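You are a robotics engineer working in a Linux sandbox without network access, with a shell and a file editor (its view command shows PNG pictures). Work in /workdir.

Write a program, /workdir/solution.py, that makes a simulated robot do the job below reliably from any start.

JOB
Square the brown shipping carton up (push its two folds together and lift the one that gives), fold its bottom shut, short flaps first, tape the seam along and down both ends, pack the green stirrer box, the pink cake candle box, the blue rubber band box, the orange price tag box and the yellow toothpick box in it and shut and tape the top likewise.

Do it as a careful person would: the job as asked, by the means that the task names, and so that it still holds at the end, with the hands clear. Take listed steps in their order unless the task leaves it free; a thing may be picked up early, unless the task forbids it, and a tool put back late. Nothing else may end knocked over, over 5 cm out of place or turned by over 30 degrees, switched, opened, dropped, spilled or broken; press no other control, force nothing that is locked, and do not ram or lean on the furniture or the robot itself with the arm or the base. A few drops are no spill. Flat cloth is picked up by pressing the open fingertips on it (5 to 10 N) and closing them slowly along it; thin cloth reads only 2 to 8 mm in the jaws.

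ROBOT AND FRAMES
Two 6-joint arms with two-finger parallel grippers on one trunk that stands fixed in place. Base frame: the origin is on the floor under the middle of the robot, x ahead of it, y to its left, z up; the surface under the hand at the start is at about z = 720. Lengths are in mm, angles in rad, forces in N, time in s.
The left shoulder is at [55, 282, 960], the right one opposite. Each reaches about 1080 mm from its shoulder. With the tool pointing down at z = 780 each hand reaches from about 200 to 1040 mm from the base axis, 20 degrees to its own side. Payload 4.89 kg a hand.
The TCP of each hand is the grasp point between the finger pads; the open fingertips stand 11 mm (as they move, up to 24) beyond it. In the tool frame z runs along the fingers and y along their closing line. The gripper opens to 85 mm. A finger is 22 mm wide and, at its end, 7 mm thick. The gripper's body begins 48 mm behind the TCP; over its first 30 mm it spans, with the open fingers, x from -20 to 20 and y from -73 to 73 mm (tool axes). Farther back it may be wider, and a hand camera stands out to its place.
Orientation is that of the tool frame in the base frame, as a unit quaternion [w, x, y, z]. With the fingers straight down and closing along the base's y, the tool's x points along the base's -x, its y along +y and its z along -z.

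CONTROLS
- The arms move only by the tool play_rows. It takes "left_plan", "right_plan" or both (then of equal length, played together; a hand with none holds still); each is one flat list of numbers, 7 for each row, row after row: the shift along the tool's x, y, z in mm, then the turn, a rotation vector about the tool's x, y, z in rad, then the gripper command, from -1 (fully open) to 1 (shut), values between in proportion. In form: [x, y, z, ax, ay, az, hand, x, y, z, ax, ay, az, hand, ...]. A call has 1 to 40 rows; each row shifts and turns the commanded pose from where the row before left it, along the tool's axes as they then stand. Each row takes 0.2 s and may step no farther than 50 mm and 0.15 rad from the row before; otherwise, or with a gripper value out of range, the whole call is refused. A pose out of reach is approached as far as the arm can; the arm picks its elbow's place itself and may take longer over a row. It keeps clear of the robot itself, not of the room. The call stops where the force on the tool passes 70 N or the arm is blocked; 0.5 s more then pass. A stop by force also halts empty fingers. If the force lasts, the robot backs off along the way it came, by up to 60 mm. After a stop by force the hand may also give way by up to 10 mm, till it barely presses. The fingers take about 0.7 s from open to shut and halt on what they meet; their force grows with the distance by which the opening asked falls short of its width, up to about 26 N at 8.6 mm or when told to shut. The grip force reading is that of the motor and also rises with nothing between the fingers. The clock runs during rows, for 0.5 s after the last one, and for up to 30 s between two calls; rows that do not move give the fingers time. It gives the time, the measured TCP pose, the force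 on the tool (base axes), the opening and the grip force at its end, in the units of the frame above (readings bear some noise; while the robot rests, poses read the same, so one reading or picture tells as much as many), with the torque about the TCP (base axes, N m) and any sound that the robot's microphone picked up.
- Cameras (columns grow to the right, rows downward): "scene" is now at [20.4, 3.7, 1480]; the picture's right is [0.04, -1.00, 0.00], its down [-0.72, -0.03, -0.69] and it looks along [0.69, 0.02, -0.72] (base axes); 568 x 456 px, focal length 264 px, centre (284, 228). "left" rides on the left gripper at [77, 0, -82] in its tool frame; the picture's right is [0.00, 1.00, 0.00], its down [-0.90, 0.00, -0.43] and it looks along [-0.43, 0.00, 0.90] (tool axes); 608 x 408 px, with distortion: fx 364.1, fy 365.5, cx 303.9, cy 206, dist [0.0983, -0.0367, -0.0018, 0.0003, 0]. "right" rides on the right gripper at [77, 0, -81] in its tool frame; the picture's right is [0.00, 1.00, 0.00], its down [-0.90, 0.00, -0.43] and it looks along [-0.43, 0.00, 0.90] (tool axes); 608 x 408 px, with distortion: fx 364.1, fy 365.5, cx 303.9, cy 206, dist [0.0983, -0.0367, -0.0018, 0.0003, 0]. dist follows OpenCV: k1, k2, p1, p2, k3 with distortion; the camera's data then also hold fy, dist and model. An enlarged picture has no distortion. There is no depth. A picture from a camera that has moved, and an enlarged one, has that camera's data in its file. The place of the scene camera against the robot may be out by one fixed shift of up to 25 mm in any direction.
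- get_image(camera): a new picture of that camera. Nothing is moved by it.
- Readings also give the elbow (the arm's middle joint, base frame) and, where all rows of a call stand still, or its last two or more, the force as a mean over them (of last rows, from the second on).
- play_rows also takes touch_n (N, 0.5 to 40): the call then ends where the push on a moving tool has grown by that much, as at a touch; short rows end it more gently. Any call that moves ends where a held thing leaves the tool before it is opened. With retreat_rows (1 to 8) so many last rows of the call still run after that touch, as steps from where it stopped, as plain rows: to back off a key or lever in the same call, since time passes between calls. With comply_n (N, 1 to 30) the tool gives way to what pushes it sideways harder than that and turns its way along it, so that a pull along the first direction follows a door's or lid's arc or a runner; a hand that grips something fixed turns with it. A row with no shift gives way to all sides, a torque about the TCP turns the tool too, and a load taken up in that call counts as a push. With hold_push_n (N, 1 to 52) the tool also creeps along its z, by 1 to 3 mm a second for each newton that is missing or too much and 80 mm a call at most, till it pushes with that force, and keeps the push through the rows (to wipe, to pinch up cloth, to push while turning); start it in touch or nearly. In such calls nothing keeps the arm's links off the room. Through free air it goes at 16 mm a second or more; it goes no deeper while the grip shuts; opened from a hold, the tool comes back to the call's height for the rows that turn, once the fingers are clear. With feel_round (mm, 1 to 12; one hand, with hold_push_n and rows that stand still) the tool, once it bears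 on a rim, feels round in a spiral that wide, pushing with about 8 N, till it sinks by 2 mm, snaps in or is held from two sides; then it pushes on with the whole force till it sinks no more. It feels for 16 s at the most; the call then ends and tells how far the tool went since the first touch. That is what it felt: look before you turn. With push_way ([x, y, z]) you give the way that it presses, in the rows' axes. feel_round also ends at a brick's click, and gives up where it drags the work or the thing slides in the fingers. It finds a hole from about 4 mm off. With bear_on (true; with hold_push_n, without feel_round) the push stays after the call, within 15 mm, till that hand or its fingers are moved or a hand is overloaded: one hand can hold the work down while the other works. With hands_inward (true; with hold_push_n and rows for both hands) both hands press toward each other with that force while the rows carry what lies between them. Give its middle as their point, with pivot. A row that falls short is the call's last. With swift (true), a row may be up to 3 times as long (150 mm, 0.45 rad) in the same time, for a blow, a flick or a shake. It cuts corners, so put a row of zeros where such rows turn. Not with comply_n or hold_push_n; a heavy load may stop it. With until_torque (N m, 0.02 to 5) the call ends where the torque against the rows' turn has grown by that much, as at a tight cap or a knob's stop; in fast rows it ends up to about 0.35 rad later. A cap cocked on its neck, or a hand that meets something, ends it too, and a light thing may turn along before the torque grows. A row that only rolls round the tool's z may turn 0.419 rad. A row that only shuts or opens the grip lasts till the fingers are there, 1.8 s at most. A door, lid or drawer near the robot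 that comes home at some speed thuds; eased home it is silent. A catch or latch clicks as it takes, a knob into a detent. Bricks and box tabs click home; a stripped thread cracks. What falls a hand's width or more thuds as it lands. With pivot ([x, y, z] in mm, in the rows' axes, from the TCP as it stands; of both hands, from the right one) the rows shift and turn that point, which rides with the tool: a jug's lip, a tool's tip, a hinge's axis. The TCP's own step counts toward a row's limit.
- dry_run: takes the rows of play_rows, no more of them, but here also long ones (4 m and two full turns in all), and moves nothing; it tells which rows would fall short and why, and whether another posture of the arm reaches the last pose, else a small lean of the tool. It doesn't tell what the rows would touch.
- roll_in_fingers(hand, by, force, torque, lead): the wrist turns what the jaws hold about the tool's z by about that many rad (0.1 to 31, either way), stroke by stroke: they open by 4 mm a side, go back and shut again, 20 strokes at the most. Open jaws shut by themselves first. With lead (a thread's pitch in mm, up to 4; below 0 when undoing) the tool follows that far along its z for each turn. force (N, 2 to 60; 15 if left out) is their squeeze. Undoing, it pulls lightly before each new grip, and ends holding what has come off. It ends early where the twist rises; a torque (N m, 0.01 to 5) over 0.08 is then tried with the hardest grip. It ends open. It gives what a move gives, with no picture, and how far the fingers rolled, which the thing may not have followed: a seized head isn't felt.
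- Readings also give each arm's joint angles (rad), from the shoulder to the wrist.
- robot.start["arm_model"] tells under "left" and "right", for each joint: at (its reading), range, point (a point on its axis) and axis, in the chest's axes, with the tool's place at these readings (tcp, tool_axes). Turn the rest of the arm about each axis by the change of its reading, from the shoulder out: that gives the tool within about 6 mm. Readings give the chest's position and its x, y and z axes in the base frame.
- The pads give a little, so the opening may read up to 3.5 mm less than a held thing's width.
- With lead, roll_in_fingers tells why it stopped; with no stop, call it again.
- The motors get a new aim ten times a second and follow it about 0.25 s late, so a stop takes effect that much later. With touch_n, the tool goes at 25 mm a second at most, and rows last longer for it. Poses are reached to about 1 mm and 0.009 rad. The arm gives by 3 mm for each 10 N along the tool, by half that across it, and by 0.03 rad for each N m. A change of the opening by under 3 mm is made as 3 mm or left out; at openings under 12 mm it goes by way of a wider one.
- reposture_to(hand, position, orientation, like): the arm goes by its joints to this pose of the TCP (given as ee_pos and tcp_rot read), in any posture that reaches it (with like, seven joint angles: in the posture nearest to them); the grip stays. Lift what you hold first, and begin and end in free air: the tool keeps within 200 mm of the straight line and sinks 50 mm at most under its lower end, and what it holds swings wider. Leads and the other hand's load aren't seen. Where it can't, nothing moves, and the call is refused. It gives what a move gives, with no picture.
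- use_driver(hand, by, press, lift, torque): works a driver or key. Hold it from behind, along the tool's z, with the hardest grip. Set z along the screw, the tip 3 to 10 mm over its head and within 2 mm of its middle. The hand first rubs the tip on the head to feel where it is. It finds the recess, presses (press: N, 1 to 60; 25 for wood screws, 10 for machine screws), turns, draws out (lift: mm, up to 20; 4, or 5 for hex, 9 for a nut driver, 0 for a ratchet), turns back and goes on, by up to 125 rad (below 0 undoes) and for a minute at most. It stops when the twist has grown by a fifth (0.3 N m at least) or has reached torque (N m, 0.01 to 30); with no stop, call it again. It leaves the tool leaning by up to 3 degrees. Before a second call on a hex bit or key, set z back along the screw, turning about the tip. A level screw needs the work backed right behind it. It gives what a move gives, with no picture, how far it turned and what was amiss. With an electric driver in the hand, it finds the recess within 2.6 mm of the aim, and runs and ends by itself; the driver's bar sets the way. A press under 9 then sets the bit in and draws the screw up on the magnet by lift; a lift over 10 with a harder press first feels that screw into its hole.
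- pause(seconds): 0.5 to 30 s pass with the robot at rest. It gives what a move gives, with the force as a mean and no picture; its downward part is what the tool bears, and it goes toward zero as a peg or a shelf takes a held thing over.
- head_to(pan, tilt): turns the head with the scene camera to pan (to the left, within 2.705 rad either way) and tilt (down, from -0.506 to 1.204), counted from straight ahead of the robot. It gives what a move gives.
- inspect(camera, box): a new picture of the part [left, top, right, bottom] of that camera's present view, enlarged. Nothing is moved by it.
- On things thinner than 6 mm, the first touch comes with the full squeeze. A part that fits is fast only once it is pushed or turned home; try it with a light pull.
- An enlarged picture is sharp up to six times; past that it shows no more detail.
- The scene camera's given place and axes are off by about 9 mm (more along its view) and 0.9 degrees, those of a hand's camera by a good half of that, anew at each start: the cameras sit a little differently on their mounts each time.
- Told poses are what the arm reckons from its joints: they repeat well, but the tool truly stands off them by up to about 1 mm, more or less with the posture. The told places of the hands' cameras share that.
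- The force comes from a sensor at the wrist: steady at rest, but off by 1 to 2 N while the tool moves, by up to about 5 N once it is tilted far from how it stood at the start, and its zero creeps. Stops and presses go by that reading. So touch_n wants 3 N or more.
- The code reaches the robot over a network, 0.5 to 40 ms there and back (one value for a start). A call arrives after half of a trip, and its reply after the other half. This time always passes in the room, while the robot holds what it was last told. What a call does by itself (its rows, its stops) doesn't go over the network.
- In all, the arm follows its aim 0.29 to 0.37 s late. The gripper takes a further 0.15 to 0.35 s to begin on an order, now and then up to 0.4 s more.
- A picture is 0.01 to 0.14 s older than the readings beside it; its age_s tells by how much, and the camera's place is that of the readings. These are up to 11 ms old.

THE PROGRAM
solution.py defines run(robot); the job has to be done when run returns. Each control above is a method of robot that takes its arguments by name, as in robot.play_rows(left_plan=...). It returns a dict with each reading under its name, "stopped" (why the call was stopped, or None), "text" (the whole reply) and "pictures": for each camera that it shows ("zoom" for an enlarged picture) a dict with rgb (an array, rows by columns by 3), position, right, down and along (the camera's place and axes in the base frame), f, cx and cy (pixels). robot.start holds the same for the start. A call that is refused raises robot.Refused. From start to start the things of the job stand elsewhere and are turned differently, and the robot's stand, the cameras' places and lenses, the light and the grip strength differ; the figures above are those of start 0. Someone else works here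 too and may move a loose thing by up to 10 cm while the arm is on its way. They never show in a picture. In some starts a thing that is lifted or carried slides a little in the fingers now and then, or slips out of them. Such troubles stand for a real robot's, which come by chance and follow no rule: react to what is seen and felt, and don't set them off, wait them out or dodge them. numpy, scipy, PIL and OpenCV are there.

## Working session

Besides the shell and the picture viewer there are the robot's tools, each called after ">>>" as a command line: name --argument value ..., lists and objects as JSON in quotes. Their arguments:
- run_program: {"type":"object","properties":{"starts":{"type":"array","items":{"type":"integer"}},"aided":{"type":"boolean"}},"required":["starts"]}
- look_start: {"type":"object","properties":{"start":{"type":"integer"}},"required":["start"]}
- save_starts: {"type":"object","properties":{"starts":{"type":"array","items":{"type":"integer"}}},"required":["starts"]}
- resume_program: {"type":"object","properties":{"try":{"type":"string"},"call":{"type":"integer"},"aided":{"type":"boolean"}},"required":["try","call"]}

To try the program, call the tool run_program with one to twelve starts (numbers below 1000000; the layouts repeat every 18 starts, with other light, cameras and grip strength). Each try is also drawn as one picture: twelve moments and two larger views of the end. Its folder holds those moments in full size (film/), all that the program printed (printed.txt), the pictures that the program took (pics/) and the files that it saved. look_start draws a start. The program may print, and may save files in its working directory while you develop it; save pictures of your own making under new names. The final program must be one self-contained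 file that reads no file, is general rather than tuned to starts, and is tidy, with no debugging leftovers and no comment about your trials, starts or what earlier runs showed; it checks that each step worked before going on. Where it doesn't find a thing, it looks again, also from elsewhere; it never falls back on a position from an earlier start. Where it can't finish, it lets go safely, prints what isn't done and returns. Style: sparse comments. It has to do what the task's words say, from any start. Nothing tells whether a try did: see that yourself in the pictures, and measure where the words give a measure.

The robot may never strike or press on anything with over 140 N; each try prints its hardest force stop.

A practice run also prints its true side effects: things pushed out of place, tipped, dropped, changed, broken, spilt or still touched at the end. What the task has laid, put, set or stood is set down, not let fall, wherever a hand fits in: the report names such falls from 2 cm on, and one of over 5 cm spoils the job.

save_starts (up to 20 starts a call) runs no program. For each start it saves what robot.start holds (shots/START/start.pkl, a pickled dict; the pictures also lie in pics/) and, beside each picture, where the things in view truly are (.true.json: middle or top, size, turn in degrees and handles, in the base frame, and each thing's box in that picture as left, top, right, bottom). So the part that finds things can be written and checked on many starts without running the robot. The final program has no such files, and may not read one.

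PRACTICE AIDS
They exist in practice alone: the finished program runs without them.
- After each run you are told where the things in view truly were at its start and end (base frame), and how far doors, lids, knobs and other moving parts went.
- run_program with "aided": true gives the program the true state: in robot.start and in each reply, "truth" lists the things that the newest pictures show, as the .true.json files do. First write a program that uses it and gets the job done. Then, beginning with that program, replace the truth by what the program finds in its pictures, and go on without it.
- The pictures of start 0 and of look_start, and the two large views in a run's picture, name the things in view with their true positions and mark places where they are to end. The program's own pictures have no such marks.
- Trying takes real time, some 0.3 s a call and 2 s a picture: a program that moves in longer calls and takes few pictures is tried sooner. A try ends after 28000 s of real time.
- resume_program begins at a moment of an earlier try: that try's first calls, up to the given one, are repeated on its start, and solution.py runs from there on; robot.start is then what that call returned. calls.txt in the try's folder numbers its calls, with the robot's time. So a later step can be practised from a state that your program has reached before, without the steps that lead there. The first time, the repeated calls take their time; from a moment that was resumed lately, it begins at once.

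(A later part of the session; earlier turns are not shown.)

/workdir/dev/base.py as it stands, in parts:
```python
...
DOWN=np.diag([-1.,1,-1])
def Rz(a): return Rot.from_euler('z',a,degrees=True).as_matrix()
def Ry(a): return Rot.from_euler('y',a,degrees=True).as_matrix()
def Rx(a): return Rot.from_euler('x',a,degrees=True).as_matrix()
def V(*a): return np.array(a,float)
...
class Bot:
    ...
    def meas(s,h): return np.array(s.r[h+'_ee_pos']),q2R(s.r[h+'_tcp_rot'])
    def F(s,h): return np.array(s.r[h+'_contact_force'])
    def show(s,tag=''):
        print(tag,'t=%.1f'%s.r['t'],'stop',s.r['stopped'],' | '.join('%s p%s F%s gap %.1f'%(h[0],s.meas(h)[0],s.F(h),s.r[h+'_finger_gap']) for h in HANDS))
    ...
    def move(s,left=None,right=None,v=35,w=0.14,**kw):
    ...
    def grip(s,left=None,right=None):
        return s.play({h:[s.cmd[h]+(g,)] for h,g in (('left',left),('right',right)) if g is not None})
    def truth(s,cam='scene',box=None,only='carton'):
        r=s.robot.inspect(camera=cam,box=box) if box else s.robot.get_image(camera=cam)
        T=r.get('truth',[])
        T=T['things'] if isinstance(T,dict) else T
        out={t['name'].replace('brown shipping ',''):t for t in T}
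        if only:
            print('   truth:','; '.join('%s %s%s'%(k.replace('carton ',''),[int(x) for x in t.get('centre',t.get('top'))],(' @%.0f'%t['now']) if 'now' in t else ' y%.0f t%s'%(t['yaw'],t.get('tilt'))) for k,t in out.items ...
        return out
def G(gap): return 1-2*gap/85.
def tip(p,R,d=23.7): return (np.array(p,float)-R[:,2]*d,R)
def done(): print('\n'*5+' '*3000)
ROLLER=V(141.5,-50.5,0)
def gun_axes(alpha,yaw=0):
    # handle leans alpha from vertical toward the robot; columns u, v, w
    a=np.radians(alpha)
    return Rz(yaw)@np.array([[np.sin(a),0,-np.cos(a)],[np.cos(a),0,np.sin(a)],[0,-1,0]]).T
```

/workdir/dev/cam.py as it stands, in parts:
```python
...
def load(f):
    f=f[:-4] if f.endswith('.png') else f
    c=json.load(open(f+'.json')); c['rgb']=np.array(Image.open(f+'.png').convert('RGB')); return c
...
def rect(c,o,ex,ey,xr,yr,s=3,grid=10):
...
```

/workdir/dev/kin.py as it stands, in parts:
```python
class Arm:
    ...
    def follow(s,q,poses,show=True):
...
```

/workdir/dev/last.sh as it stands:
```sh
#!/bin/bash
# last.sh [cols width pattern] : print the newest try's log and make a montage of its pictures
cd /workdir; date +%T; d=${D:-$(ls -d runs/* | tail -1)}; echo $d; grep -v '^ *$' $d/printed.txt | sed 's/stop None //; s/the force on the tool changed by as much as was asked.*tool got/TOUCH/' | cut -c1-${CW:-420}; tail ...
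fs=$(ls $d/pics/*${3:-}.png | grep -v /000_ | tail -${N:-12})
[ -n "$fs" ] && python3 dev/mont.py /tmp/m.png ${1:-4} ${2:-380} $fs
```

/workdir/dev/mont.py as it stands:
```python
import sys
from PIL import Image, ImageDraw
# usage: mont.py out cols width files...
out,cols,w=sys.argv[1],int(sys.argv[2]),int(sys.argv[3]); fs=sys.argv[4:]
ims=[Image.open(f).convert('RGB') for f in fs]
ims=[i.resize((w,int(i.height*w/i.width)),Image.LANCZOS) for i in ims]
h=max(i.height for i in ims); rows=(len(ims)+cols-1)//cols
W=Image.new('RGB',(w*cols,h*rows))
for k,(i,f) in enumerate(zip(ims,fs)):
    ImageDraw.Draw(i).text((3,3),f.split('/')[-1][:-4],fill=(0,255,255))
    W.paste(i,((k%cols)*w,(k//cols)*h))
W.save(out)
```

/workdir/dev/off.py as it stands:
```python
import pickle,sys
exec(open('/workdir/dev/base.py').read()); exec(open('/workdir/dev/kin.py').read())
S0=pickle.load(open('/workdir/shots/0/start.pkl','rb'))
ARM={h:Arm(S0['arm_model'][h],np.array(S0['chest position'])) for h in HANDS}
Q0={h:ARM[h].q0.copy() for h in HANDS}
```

View /tmp/m2.png

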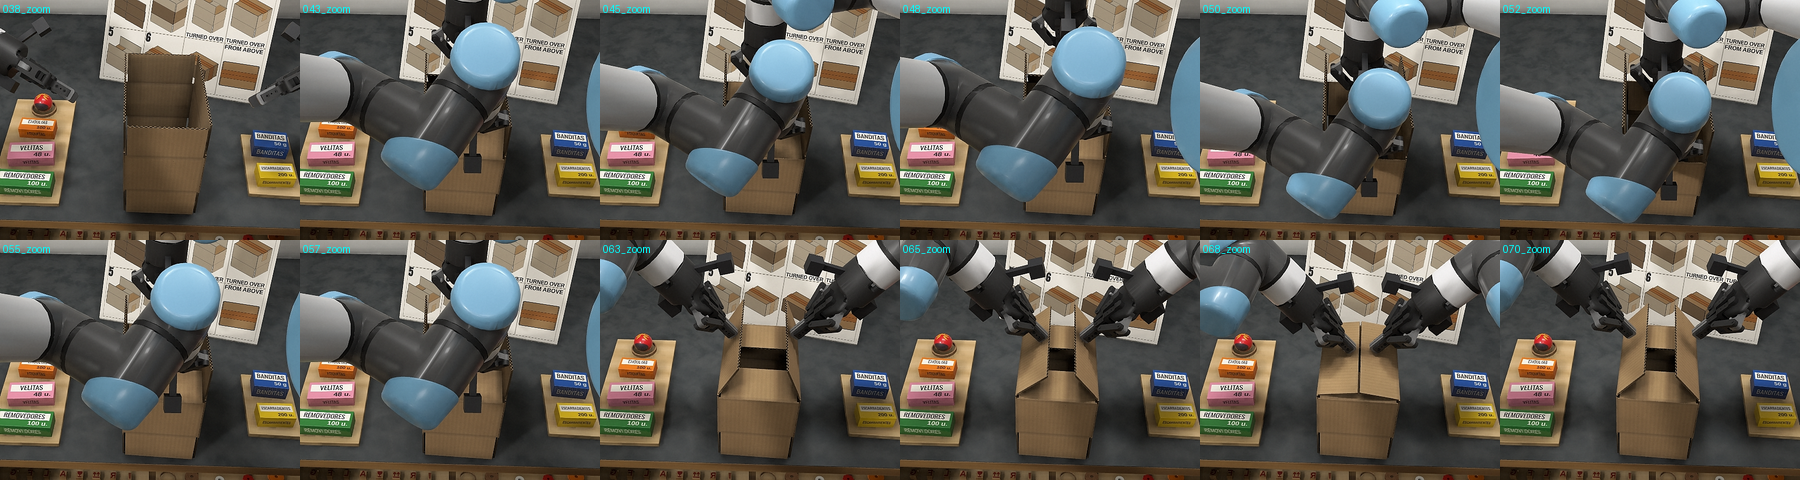

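View /tmp/m.png

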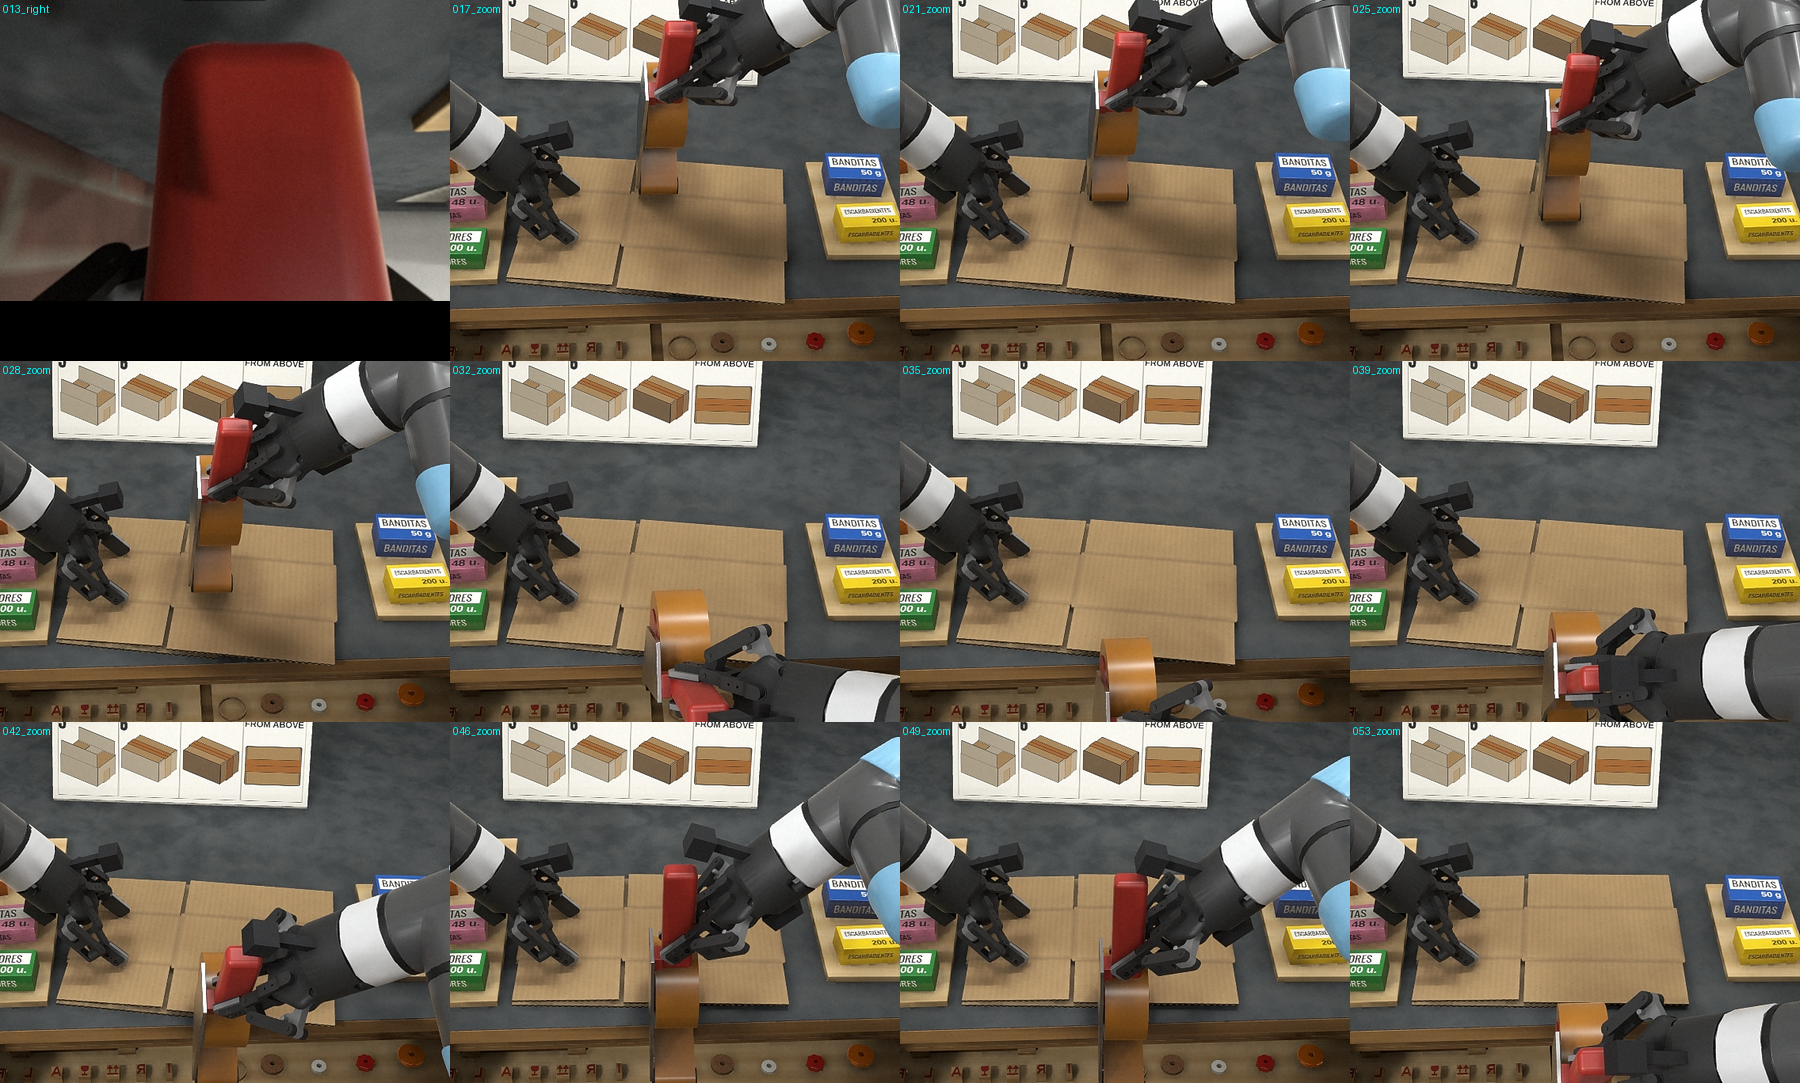

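```bash
cd /workdir; python3 - <<'E'
from PIL import Image
ims=[]
for n in ('021','025','028','032'):
    im=Image.open('runs/013_start13/pics/%s_zoom.png'%n); w,h=im.size; print(w,h)
    ims.append(im.crop((int(w*.3),int(h*.35),int(w*.7),int(h*.75))).resize((720,580),Image.LANCZOS))
W=Image.new('RGB',(1440,1160))
for i,m in enumerate(ims): W.paste(m,((i%2)*720,(i//2)*580))
W.save('/tmp/m.png')
E
python3 - <<'E'
import sys; sys.path.insert(0,'/workdir/dev')
from cam import *
ims=[]
for f,z in (('runs/002_start0/pics/016_right',773),('runs/002_start0/pics/012_right',773),('runs/003_start0/pics/017_right',773)):
    c=load('/workdir/'+f); a=np.radians(8); u=np.array([np.cos(a),np.sin(a),0]); v=np.array([-np.sin(a),np.cos(a),0])
    ims.append(rect(c,[758,-478,z],u,v,(60,180),(-90,40),s=4.5))
Image.fromarray(np.hstack(ims)).save('/tmp/m2.png')
E
```

```text
568 456
568 456
568 456
568 456
```

View /tmp/m.png

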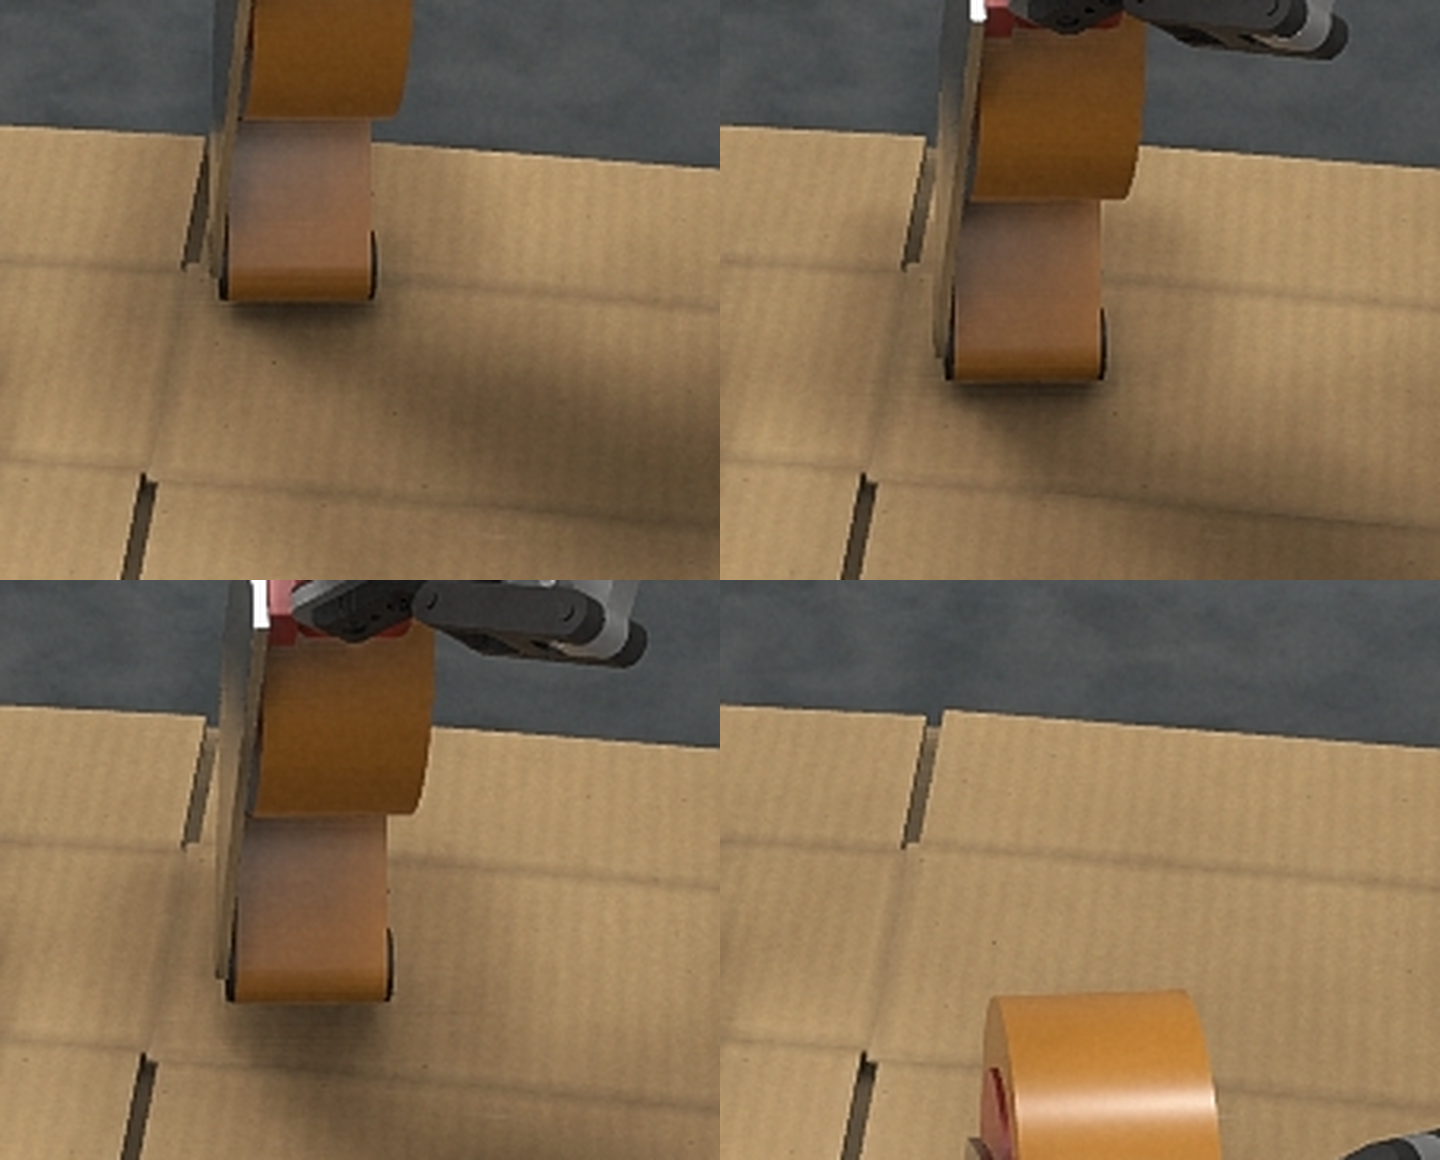

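View /tmp/m2.png

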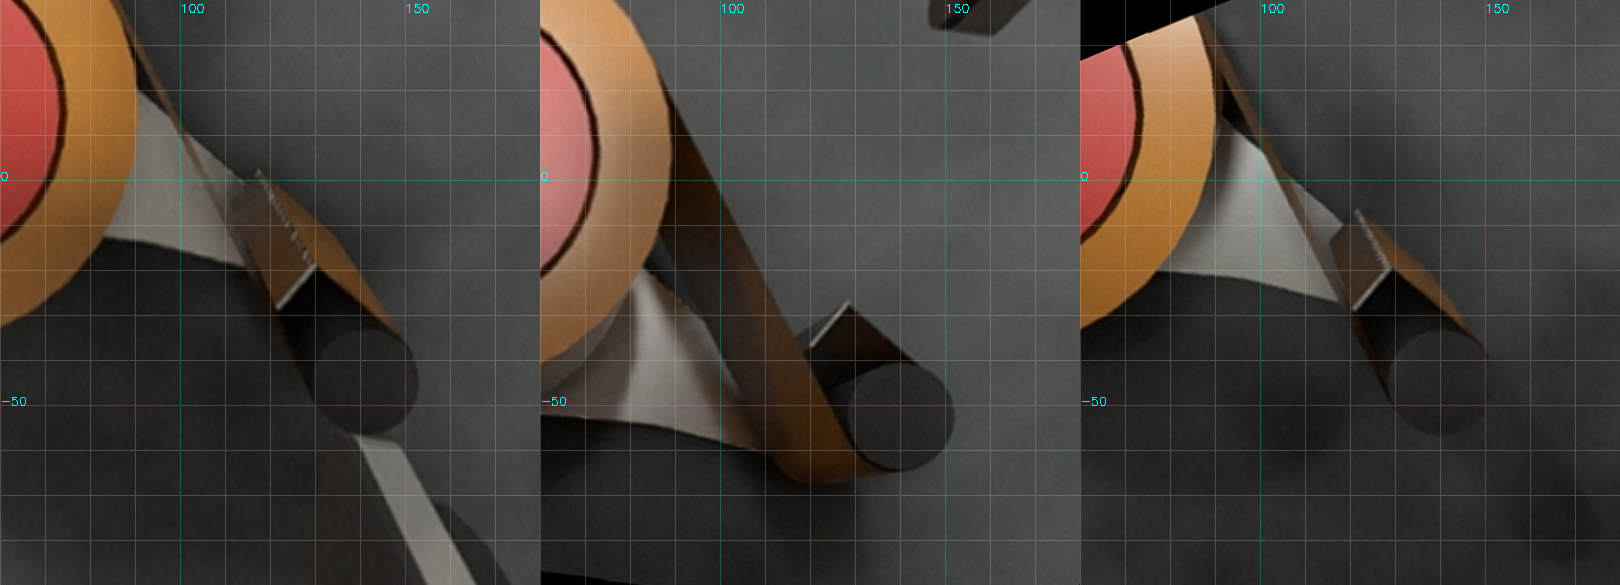

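```bash
cd /workdir
cp dev/e.py dev/e_flaps.py; cat > dev/e.py <<'E'
BOX=[220,140,380,280]
be=np.radians(45); _z=V(np.sin(be),0,-np.cos(be)); Rt=np.array([np.cross(V(0,1,0),_z),V(0,1,0),_z]).T; pt=V(-50,-18,2)
def look(b,tag,box=BOX):
    print(tag,b.r['stopped'],'t%.0f'%b.r['t'],'FL',b.F('left'),'F',b.F('right'),'M',b.r['right_moment'],'gap',b.r['right_finger_gap'],'d',b.meas('right')[0]-b.cmd['right'][0],b.r['text'].split('\n')[-1][:80] if 'sound' in b.r['text'] else '')
    if box:
        T=b.truth(box=box,only=None)
        print('    ',[(k[-12:],v.get('centre'),v.get('yaw'),v.get('tilt')) for k,v in T.items() if 'tape' in k or k=='carton'],[(k[7:12],t['now']) for k,t in T.items() if 'bottom flap' in k])
def run(robot):
    b=Bot(robot)
    O=V(672,-49,0); Q=Rz(-2); top=895.5
    RL=Q@Ry(-30)@DOWN
    def hold(z): return tip(O+Q@V(-80,0,z)+RL[:,0]*11,RL,17.5)
    b.move(left=(b.cmd['left'][0]+V(0,30,90),),right=(b.cmd['right'][0]+V(0,-100,60),),v=48)
    Rg=Rz(8); pg=V(758,-478,749); R=Rz(-15)@Rg@Rt; p=pg+Rg@pt
    b.move(left=hold(top+80)+(G(70),),right=(p+V(-30,80,130),R,G(60)),v=48); b.show('above')
    b.move(left=hold(top-1),right=(p+V(-30,0,55),R),v=12); look(b,'held')
    b.move(right=(p,R),v=20); b.grip(right=1); b.show('grip')
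    def gun(x,z,al):
        Gx=Q@gun_axes(al); return (O+Q@V(x,0,z)+Gx@(pt-ROLLER),Gx@Rt)
    a=gun(135,top+40,8)
    b.move(right=[(p+V(0,0,55),),(p+V(0,70,80),),(p+V(0,130,250),),(a[0]+V(0,-150,0),a[1]),a,gun(135,top-55,8)],v=48); look(b,'hover'); print(b.r['right_joint angles'])
    b.move(right=gun(110,top-55,8),v=3,touch_n=3); look(b,'touch',None)
    x=(Q.T@(b.cmd['right'][0]-gun(0,0,8)[0]))[0]; print('x',x)
    b.move(right=gun(x-3,top-55,8),v=3); b.r=robot.pause(seconds=0.5); look(b,'press',None)
    b.move(right=gun(x-3,top-30,8),v=5); look(b,'up',None)
    b.move(right=gun(x-3,top,8),v=5); look(b,'up',None)
    b.move(right=[gun(108.5+10.5*np.cos(a),top+10.5*np.sin(a),8) for a in np.radians([30,60,90])]+[gun(90,top+10.5,8)],v=5); look(b,'corner')
    b.move(right=gun(50,top+10.5,8),v=8); look(b,'top')
    b.move(right=gun(0,top+10.5,8),v=8); look(b,'top')
    b.move(right=gun(-10,top+25,8),v=8); look(b,'air')
    b.move(left=hold(top+40),v=10); b.move(left=([600,200,1000],Rx(-30)@Rz(90)@DOWN),v=48); look(b,'free'); look(b,'free',[270,160,330,230])
    done()
E
cat dev/base.py dev/e.py > solution.py
```

```text
(no output)
```

>>> resume_program --try "012_start0" --call 57 --aided true

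```text
start 0: the program ran to its end; ended at 119 s after 25 calls; force stops 0; side effects: tape gun is still touched; picture: runs/014_start0/film.png
truly, at the start (base frame, mm): brown shipping carton middle [739.0, 10.0, 722.0], turned -96.0 degrees; green stirrer box middle [625.0, 222.0, 747.0], turned -92.0 degrees; brown shipping carton inside top [695.0, 14.0, 793.0], turned -96.0 degrees; pink cake candle box middle [710.0, 222.0, 745.0], turned -86.0 degrees; blue rubber band box middle [755.0, -306.0, 749.0], turned -96.0 degrees; orange price tag box middle [792.0, 222.0, 746.0], turned -93.0 degrees; yellow toothpick box middle [665.0, -302.0, 747.0], turned -90.0 degrees; long goods board middle [750.0, 222.0, 730.0], turned -90.0 degrees; short goods board middle [713.0, -304.0, 726.0], turned -93.0 degrees; brown shipping carton right bottom flap middle [640.0, -156.0, 724.0], turned to -0.0 degrees (shut 90.0, open 0.0); brown shipping carton back wall middle [726.0, -129.0, 731.0], turned to 178.0 degrees (shut 90.0, open 0.0); brown shipping carton back bottom flap middle [640.0, -121.0, 731.0], turned to 0.0 degrees (shut 90.0, open 0.0); rubber ball middle [875.0, 222.0, 754.0], turned -90.0 degrees; brown shipping carton back top flap middle [812.0, -138.0, 731.0], turned to 0.0 degrees (shut 90.0, open 0.0); brown shipping carton left bottom flap middle [661.0, 53.0, 728.0], turned to 0.0 degrees (shut 90.0, open 0.0); brown shipping carton left wall middle [743.0, 45.0, 728.0], turned to 2.0 degrees (shut 90.0, open 0.0)
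truly, at the end (base frame, mm): brown shipping carton middle [677.0, 26.0, 841.0], turned 179.0 degrees; green stirrer box middle [625.0, 222.0, 747.0], turned -92.0 degrees; brown shipping carton inside top [675.0, -46.0, 886.0], turned 179.0 degrees; pink cake candle box middle [710.0, 222.0, 745.0], turned -86.0 degrees; blue rubber band box middle [755.0, -306.0, 749.0], turned -96.0 degrees; orange price tag box middle [792.0, 222.0, 746.0], turned -93.0 degrees; yellow toothpick box middle [665.0, -302.0, 747.0], turned -90.0 degrees; red tape gun middle [692.0, -51.0, 1071.0], turned 3.0 degrees; brown shipping carton back bottom flap middle [668.0, -82.0, 893.0], turned to 87.9 degrees (shut 90.0, open 0.0); brown shipping carton front bottom flap middle [676.0, -10.0, 893.0], turned to 88.2 degrees (shut 90.0, open 0.0); brown shipping carton right bottom flap middle [601.0, -46.0, 888.0], turned to 89.6 degrees (shut 90.0, open 0.0); brown shipping carton left bottom flap middle [743.0, -46.0, 888.0], turned to 91.0 degrees (shut 90.0, open 0.0); brown shipping carton back wall middle [668.0, -118.0, 841.0], turned to 92.7 degrees (shut 90.0, open 0.0); brown shipping carton right wall middle [565.0, -44.0, 841.0], turned to 87.3 degrees (shut 90.0, open 0.0); brown shipping carton left wall middle [779.0, -48.0, 841.0], turned to 87.3 degrees (shut 90.0, open 0.0); brown shipping carton front top flap middle [677.0, 25.0, 755.0], turned to 1.3 degrees (shut 90.0, open 0.0)
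truly, parts that move: brown shipping carton right bottom flap turns from 90 (shut) to 0 (open) degrees: -0 at the start, -0 to 148.8 on the way, 89.6 at the end; brown shipping carton back wall turns from 90 (shut) to 0 (open) degrees: 178 at the start, 90.4 to 178 on the way, 92.7 at the end; brown shipping carton back bottom flap turns from 90 (shut) to 0 (open) degrees: 0 at the start, -1.5 to 90.3 on the way, 87.9 at the end; brown shipping carton back top flap turns from 90 (shut) to 0 (open) degrees: 0 at the start, 0 to 1.6 on the way, 0.6 at the end; brown shipping carton left bottom flap turns from 90 (shut) to 0 (open) degrees: 0 at the start, 0 to 172 on the way, 91 at the end; brown shipping carton left wall turns from 90 (shut) to 0 (open) degrees: 2 at the start, 2 to 89.6 on the way, 87.3 at the end; brown shipping carton front bottom flap turns from 90 (shut) to 0 (open) degrees: 0.1 at the start, -1.5 to 88.9 on the way, 88.2 at the end; brown shipping carton front top flap turns from 90 (shut) to 0 (open) degrees: 1.1 at the start, 0.4 to 1.9 on the way, 1.3 at the end
```

```bash
cd /workdir; dev/last.sh 4 450
```

```text
16:55:53
runs/014_start0
above t=86.8 l p[573.2 -45.2 985.7] F[-1.5  1.3  0.1] gap 70.4 | r p[ 681.8 -423.3  880.3] F[ 0.2 -2.8 -1.5] gap 59.6
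held None t90 FL [-1.   1.5 13.6] F [ 0.8 -2.8 -1.6] M [0.25, -0.05, 0.26] gap 59.6 d [ 0.4  0.4 -0.7] 
     [('carton', [677.0, 24.0, 841.0], 178.0, 90), ('red tape gun', [758.0, -478.0, 749.0], 8.0, 0)] [('right', 89.7), ('back ', 89.5), ('front', 87.8), ('left ', 91.0)]
grip t=93.0 l p[574.  -45.7 910.6] F[-1.2  1.9 13.1] gap 74.0 | r p[ 711.  -502.   750.2] F[ 0.4 -2.5 -1.7] gap 22.0
hover None t99 FL [-2.1  2.3 13. ] F [ 0.4  0.  -4.9] M [0.08, 0.14, 0.0] gap 22.0 d [-0.4  0.4 -0.7] 
     [('carton', [677.0, 25.0, 841.0], 178.0, 90), ('red tape gun', [836.0, -55.0, 988.0], 7.0, 91)] [('right', 90.0), ('back ', 90.3), ('front', 88.9), ('left ', 91.0)]
[0.082, 0.67, 0.0, 1.201, 2.128, 0.805, 1.731]
touch stopped in row 8 (right hand): TOUCH t102 FL [-2.3  1.5  7.5] F [ 1.9 -0.2 -4.6] M [0.08, -0.13, -0.03] gap 22.0 d [0. 0. 0.] 
x 118.29499898288817
press None t104 FL [-4.7  2.1  7.5] F [ 7.   0.4 -4.9] M [0.16, -1.03, -0.1] gap 22.0 d [ 1.6 -0.6  0.4] 
up None t105 FL [-5.9  1.8  7.5] F [ 5.7  0.  -5.4] M [-0.02, -0.93, -0.13] gap 22.0 d [ 1.5 -1.3  0.3] 
up None t107 FL [-2.2  1.5  7.4] F [ 3.7 -0.3 -4. ] M [0.07, -0.45, -0.05] gap 22.0 d [ 1.7 -0.4  0.8] 
corner None t110 FL [-1.3  1.4  4.8] F [ 1.3  0.2 -1.1] M [0.03, 0.14, 0.02] gap 22.0 d [ 1.2 -0.3  1.2] 
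     [('carton', [677.0, 26.0, 841.0], 179.0, 90), ('red tape gun', [792.0, -54.0, 1055.0], 3.0, 91)] [('right', 89.6), ('back ', 87.9), ('front', 88.2), ('left ', 91.0)]
top None t112 FL [-1.5  1.7  4.9] F [ 1.  -0.3 -4.8] M [0.1, 0.21, 0.05] gap 22.0 d [ 0.9 -1.   1.1] 
     [('carton', [677.0, 26.0, 841.0], 179.0, 90), ('red tape gun', [751.0, -53.0, 1055.0], 3.0, 91)] [('right', 89.6), ('back ', 87.9), ('front', 88.2), ('left ', 91.0)]
top None t114 FL [-1.1  1.5  4.7] F [ 0.7  0.4 -4.7] M [0.03, 0.17, 0.02] gap 22.0 d [ 0.8 -0.6  2.2] 
     [('carton', [677.0, 26.0, 841.0], 179.0, 90), ('red tape gun', [701.0, -51.0, 1056.0], 3.0, 91)] [('right', 89.6), ('back ', 87.9), ('front', 88.2), ('left ', 91.0)]
air None t115 FL [-1.2  1.5  4.9] F [ 1.1  0.4 -5.3] M [0.08, 0.19, 0.05] gap 22.0 d [ 1.  -0.8  2.8] 
     [('carton', [677.0, 26.0, 841.0], 179.0, 90), ('red tape gun', [692.0, -51.0, 1071.0], 3.0, 91)] [('right', 89.6), ('back ', 87.9), ('front', 88.2), ('left ', 91.0)]
free None t119 FL [-0.3  0.4 -0.2] F [ 0.7  0.3 -4.6] M [0.01, 0.17, 0.01] gap 22.0 d [ 1.2 -0.7  2.6] 
     [('carton', [677.0, 26.0, 841.0], 179.0, 90), ('red tape gun', [692.0, -51.0, 1071.0], 3.0, 91)] [('back ', 87.9), ('front', 88.2), ('right', 89.6), ('left ', 91.0)]
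free None t119 FL [-0.3  0.4 -0.2] F [ 0.7  0.3 -4.6] M [0.01, 0.17, 0.01] gap 22.0 d [ 1.2 -0.7  2.6] 
     [('carton', [677.0, 26.0, 841.0], 179.0, 90), ('red tape gun', [692.0, -51.0, 1071.0], 3.0, 91)] [('back ', 87.9), ('front', 88.2), ('right', 89.6), ('left ', 91.0)]
82 119.3 s inspect
```

View /tmp/m.png

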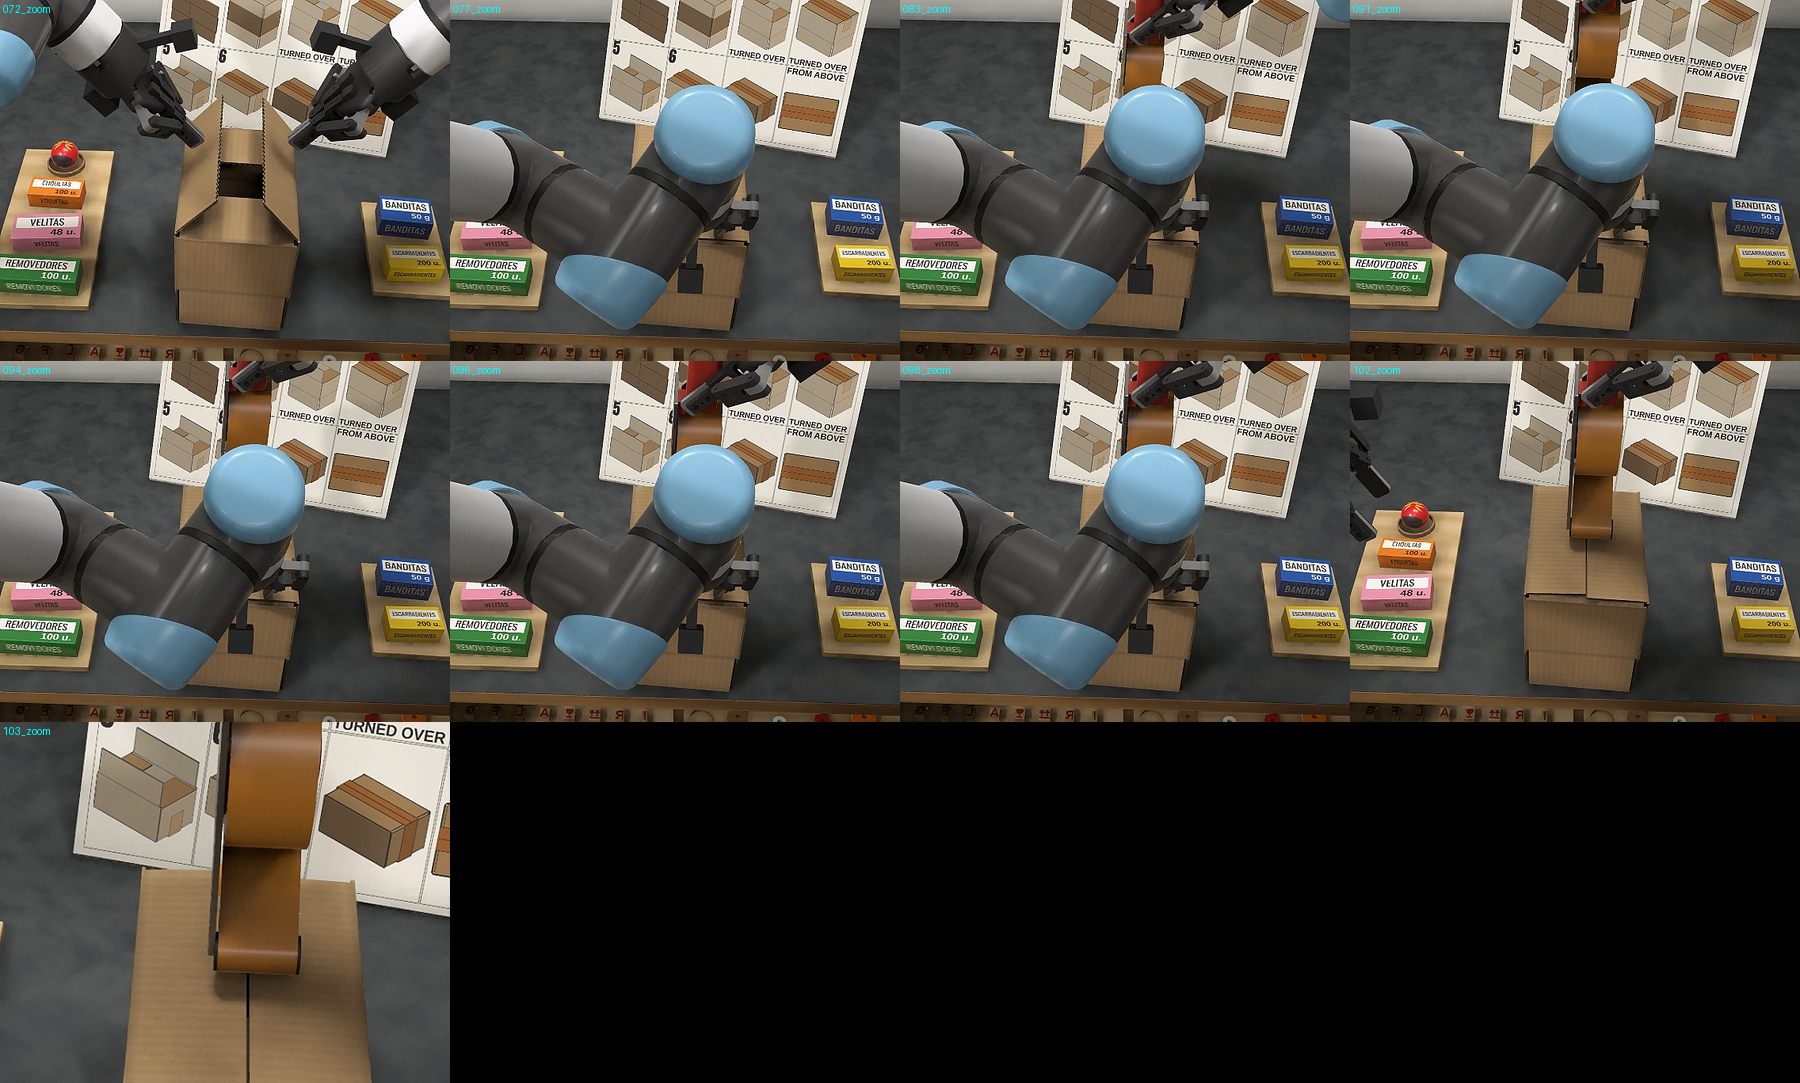

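```bash
cd /workdir; python3 - <<'E'
s=open('dev/e.py').read()
a=s.index('def run')
s=s[:a]+'''def aim(pos,at,up=V(0,0,1)):
    # tool pose that puts the hand camera at pos, looking at 'at'
    d=at-pos; d/=np.linalg.norm(d); y=np.cross(d,up); y/=np.linalg.norm(y); u=np.cross(y,d)
    z=0.903*d+0.43*u; x=np.cross(y,z); R=np.array([x,y,z]).T
    return (pos-R@V(77,0,-82),R)
def run(robot):
    b=Bot(robot)
    O=V(672,-47,0); Q=Rz(-2); top=895.5
    def gun(x,z,al):
        Gx=Q@gun_axes(al); return (O+Q@V(x,0,z)+Gx@(pt-ROLLER),Gx@Rt)
    b.move(left=aim(V(790,190,1020),V(740,-47,880)),v=48); b.show('aim'); robot.get_image(camera='left')
    RL=Q@Rx(-45)@Rz(90)@DOWN
    def hold(z): return tip(O+Q@V(0,52,z)-RL[:,0]*11,RL,17.5)
    b.move(left=[hold(top+40),hold(top-4)],right=gun(-25,top+12,20),v=30); look(b,'hold',None)
    b.move(right=gun(-25,top+5,20),v=3,touch_n=3); look(b,'touch',None)
    z=(b.cmd['right'][0]-gun(0,0,20)[0])[2]-top-1.5; print('z',z)
    b.move(right=gun(-25,top+z,20),v=3); look(b,'press',None)
    b.move(right=gun(-108.5,top+z,52),v=8); look(b,'end'); robot.get_image(camera='left')
    b.move(right=[gun(-108.5-10.5*np.cos(a),top+z*np.sin(a),52) for a in np.radians([60,30,0])]+[gun(-119,top-30,52)],v=5); look(b,'corner',None)
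    b.move(right=gun(-119,top-75,52),v=6); look(b,'wall',[250,190,340,270]); print(b.r['right_joint angles'])
    for al in (44,38,32):
        b.move(right=gun(-119,top-75,al),v=10,w=0.03); look(b,'tilt%d'%al,None); print(b.r['text'].split('\\n')[-1][:150])
    b.move(right=gun(-123,top-75,22),v=10,w=0.03); look(b,'tilt22',[250,190,340,270])
    b.move(right=gun(-123,top-85,22),v=4); look(b,'pull',None); print(b.r['text'].split('\\n')[-1][:150])
    b.move(right=gun(-160,top-70,22),v=10); look(b,'off',None)
    b.move(right=gun(-200,top-40,22),v=10); look(b,'off',[250,190,340,270])
    a=gun(-200,top-40,10)
    b.move(right=(a[0]+V(0,-120,0),a[1]),left=hold(top+40),v=20); look(b,'side',[250,170,340,270])
    b.move(left=aim(V(880,130,1000),V(770,-47,860)),v=48); b.show('aim'); robot.get_image(camera='left')
    done()
'''
open('dev/e.py','w').write(s)
E
cat dev/base.py dev/e.py > solution.py; cat > /tmp/t.py <<'E'
exec(open('/workdir/dev/off.py').read()); exec(open('/workdir/dev/e.py').read())
ARM['left'].follow(Q0['left'],[([600,200,1000],Rx(-30)@Rz(90)@DOWN),aim(V(790,190,1020),V(740,-47,880)),aim(V(880,130,1000),V(770,-47,860))])
print(aim(V(790,190,1020),V(740,-47,880)),aim(V(880,130,1000),V(770,-47,860)))
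E
python3 /tmp/t.py
```

```text
  q [-0.07, 0.18, 1.82, 1.97, 1.05, 1.5] err 0.0 margin 1.04 step 0.10 w1 [ 491  441 1213] w2 [ 500  314 1213]
  q [-0.09, 1.01, 0.91, 0.61, 0.31, 0.26] err 0.0 margin 0.87 step 0.38 w1 [ 786  476 1052] w2 [ 797  349 1052]
  q [0.01, 1.37, 0.23, 0.31, 0.56, 0.24] err 71.9 margin 0.19 step 0.43 w1 [ 867  403 1036] w2 [ 866  276 1036]
(array([774.4, 116. , 936.7]), array([[-0. , -1. , -0.2],
       [-0.1,  0.2, -1. ],
       [ 1. ,  0. , -0.1]])) (array([843.1,  70.7, 911.8]), array([[-0.1, -0.8, -0.5],
       [-0.1,  0.5, -0.8],
       [ 1. ,  0. , -0.1]]))
```

```bash
cd /workdir; sed -i 's/up=V(0,0,1)):/up=V(0,0,-1)):/; s/aim(V(790,190,1020),V(740,-47,880))/aim(V(770,190,1040),V(740,-47,880))/; s/aim(V(880,130,1000),V(770,-47,860))/aim(V(860,170,1000),V(770,-47,860))/' dev/e.py; cat dev/base.py dev/e.py > solution.py; cat > /tmp/t.py <<'E'
exec(open('/workdir/dev/off.py').read()); exec(open('/workdir/dev/e.py').read())
a,b=aim(V(770,190,1040),V(740,-47,880)),aim(V(860,170,1000),V(770,-47,860))
ARM['left'].follow(Q0['left'],[([600,200,1000],Rz(-60)@DOWN),a,b])
print(a,b)
E
python3 /tmp/t.py
```

```text
  q [0.16, 0.23, 1.68, 1.91, 1.57, -0.89] err 0.0 margin 1.18 step 0.09 w1 [ 520  340 1242] w2 [ 501  215 1242]
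  q [0.11, 0.63, 1.17, 1.79, 1.03, -1.59] err 0.0 margin 1.13 step 0.08 w1 [ 686  342 1217] w2 [ 672  216 1217]
  q [0.11, 0.93, 0.7, 1.44, 1.01, -1.9] err 0.0 margin 0.66 step 0.19 w1 [ 786  330 1193] w2 [ 771  204 1193]
(array([ 756.4,   82.8, 1008.8]), array([[ 0.1,  1. , -0.1],
       [ 0.9, -0.1, -0.5],
       [-0.5,  0. , -0.9]])) (array([818. ,  68.8, 974.6]), array([[ 0.3,  0.9, -0.2],
       [ 0.8, -0.4, -0.5],
       [-0.6,  0. , -0.8]]))
```

```bash
cd /workdir; sed -i 's/b.move(left=aim(V(770,190,1040),V(740,-47,880)),v=48)/b.move(left=[([620,200,1020],DOWN),aim(V(770,190,1040),V(740,-47,880))],v=48)/; s/RL=Q@Rx(-45)@Rz(90)@DOWN/RL=Q@Rx(-40)@Rz(-90)@DOWN/; s/V(0,52,z)-RL\[:,0\]\*11/V(0,52,z)+RL[:,0]*-11/' dev/e.py; sed -i 's/V(0,52,z)+RL\[:,0\]\*-11/V(0,56,z)-RL[:,0]*11/' dev/e.py; cat dev/base.py dev/e.py > solution.py
```

```text
(no output)
```

>>> resume_program --try "014_start0" --call 82 --aided true

```text
start 0: the program ran to its end; ended at 157 s after 25 calls; force stops 0; side effects: tape gun is still touched; picture: runs/015_start0/film.png
truly, at the start (base frame, mm): brown shipping carton middle [739.0, 10.0, 722.0], turned -96.0 degrees; green stirrer box middle [625.0, 222.0, 747.0], turned -92.0 degrees; brown shipping carton inside top [695.0, 14.0, 793.0], turned -96.0 degrees; pink cake candle box middle [710.0, 222.0, 745.0], turned -86.0 degrees; blue rubber band box middle [755.0, -306.0, 749.0], turned -96.0 degrees; orange price tag box middle [792.0, 222.0, 746.0], turned -93.0 degrees; yellow toothpick box middle [665.0, -302.0, 747.0], turned -90.0 degrees; long goods board middle [750.0, 222.0, 730.0], turned -90.0 degrees; short goods board middle [713.0, -304.0, 726.0], turned -93.0 degrees; brown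 shipping carton right bottom flap middle [640.0, -156.0, 724.0], turned to -0.0 degrees (shut 90.0, open 0.0); brown shipping carton back wall middle [726.0, -129.0, 731.0], turned to 178.0 degrees (shut 90.0, open 0.0); brown shipping carton back bottom flap middle [640.0, -121.0, 731.0], turned to 0.0 degrees (shut 90.0, open 0.0); rubber ball middle [875.0, 222.0, 754.0], turned -90.0 degrees; brown shipping carton back top flap middle [812.0, -138.0, 731.0], turned to 0.0 degrees (shut 90.0, open 0.0); brown shipping carton left bottom flap middle [661.0, 53.0, 728.0], turned to 0.0 degrees (shut 90.0, open 0.0); brown shipping carton left wall middle [743.0, 45.0, 728.0], turned to 2.0 degrees (shut 90.0, open 0.0)
truly, at the end (base frame, mm): brown shipping carton middle [707.0, 29.0, 841.0], turned -176.0 degrees; green stirrer box middle [625.0, 222.0, 747.0], turned -92.0 degrees; brown shipping carton inside top [712.0, -42.0, 886.0], turned -176.0 degrees; pink cake candle box middle [710.0, 222.0, 745.0], turned -86.0 degrees; blue rubber band box middle [755.0, -306.0, 749.0], turned -96.0 degrees; orange price tag box middle [792.0, 222.0, 746.0], turned -93.0 degrees; yellow toothpick box middle [665.0, -302.0, 747.0], turned -90.0 degrees; red tape gun middle [495.0, -158.0, 989.0], turned -25.0 degrees; brown shipping carton left bottom flap middle [780.0, -36.0, 888.0], turned to 90.9 degrees (shut 90.0, open 0.0); brown shipping carton front bottom flap middle [710.0, -6.0, 893.0], turned to 88.4 degrees (shut 90.0, open 0.0); brown shipping carton left wall middle [816.0, -36.0, 841.0], turned to 87.3 degrees (shut 90.0, open 0.0); brown shipping carton back bottom flap middle [708.0, -79.0, 893.0], turned to 88.4 degrees (shut 90.0, open 0.0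); brown shipping carton right bottom flap middle [638.0, -49.0, 888.0], turned to 89.6 degrees (shut 90.0, open 0.0); brown shipping carton left top flap middle [816.0, -36.0, 759.0], turned to 0.0 degrees (shut 90.0, open 0.0); brown shipping carton front top flap middle [707.0, 29.0, 755.0], turned to 0.6 degrees (shut 90.0, open 0.0); brown shipping carton back wall middle [711.0, -114.0, 841.0], turned to 92.7 degrees (shut 90.0, open 0.0)
truly, parts that move: brown shipping carton right bottom flap turns from 90 (shut) to 0 (open) degrees: -0 at the start, -0 to 90 on the way, 89.6 at the end; brown shipping carton back wall turns from 90 (shut) to 0 (open) degrees: 178 at the start, 91.3 to 178 on the way, 92.7 at the end; brown shipping carton back bottom flap turns from 90 (shut) to 0 (open) degrees: 0 at the start, 0 to 90.3 on the way, 88.4 at the end; brown shipping carton back top flap turns from 90 (shut) to 0 (open) degrees: 0 at the start, 0 to 1.1 on the way, 0.6 at the end; brown shipping carton left bottom flap turns from 90 (shut) to 0 (open) degrees: 0 at the start, 0 to 91 on the way, 90.9 at the end; brown shipping carton left wall turns from 90 (shut) to 0 (open) degrees: 2 at the start, 2 to 88.7 on the way, 87.3 at the end; brown shipping carton front bottom flap turns from 90 (shut) to 0 (open) degrees: 40.5 at the start, 40.5 to 88.9 on the way, 88.4 at the end; brown shipping carton right wall turns from 90 (shut) to 0 (open) degrees: 88.7 at the start, 87.2 to 88.7 on the way, 87.3 at the end
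```

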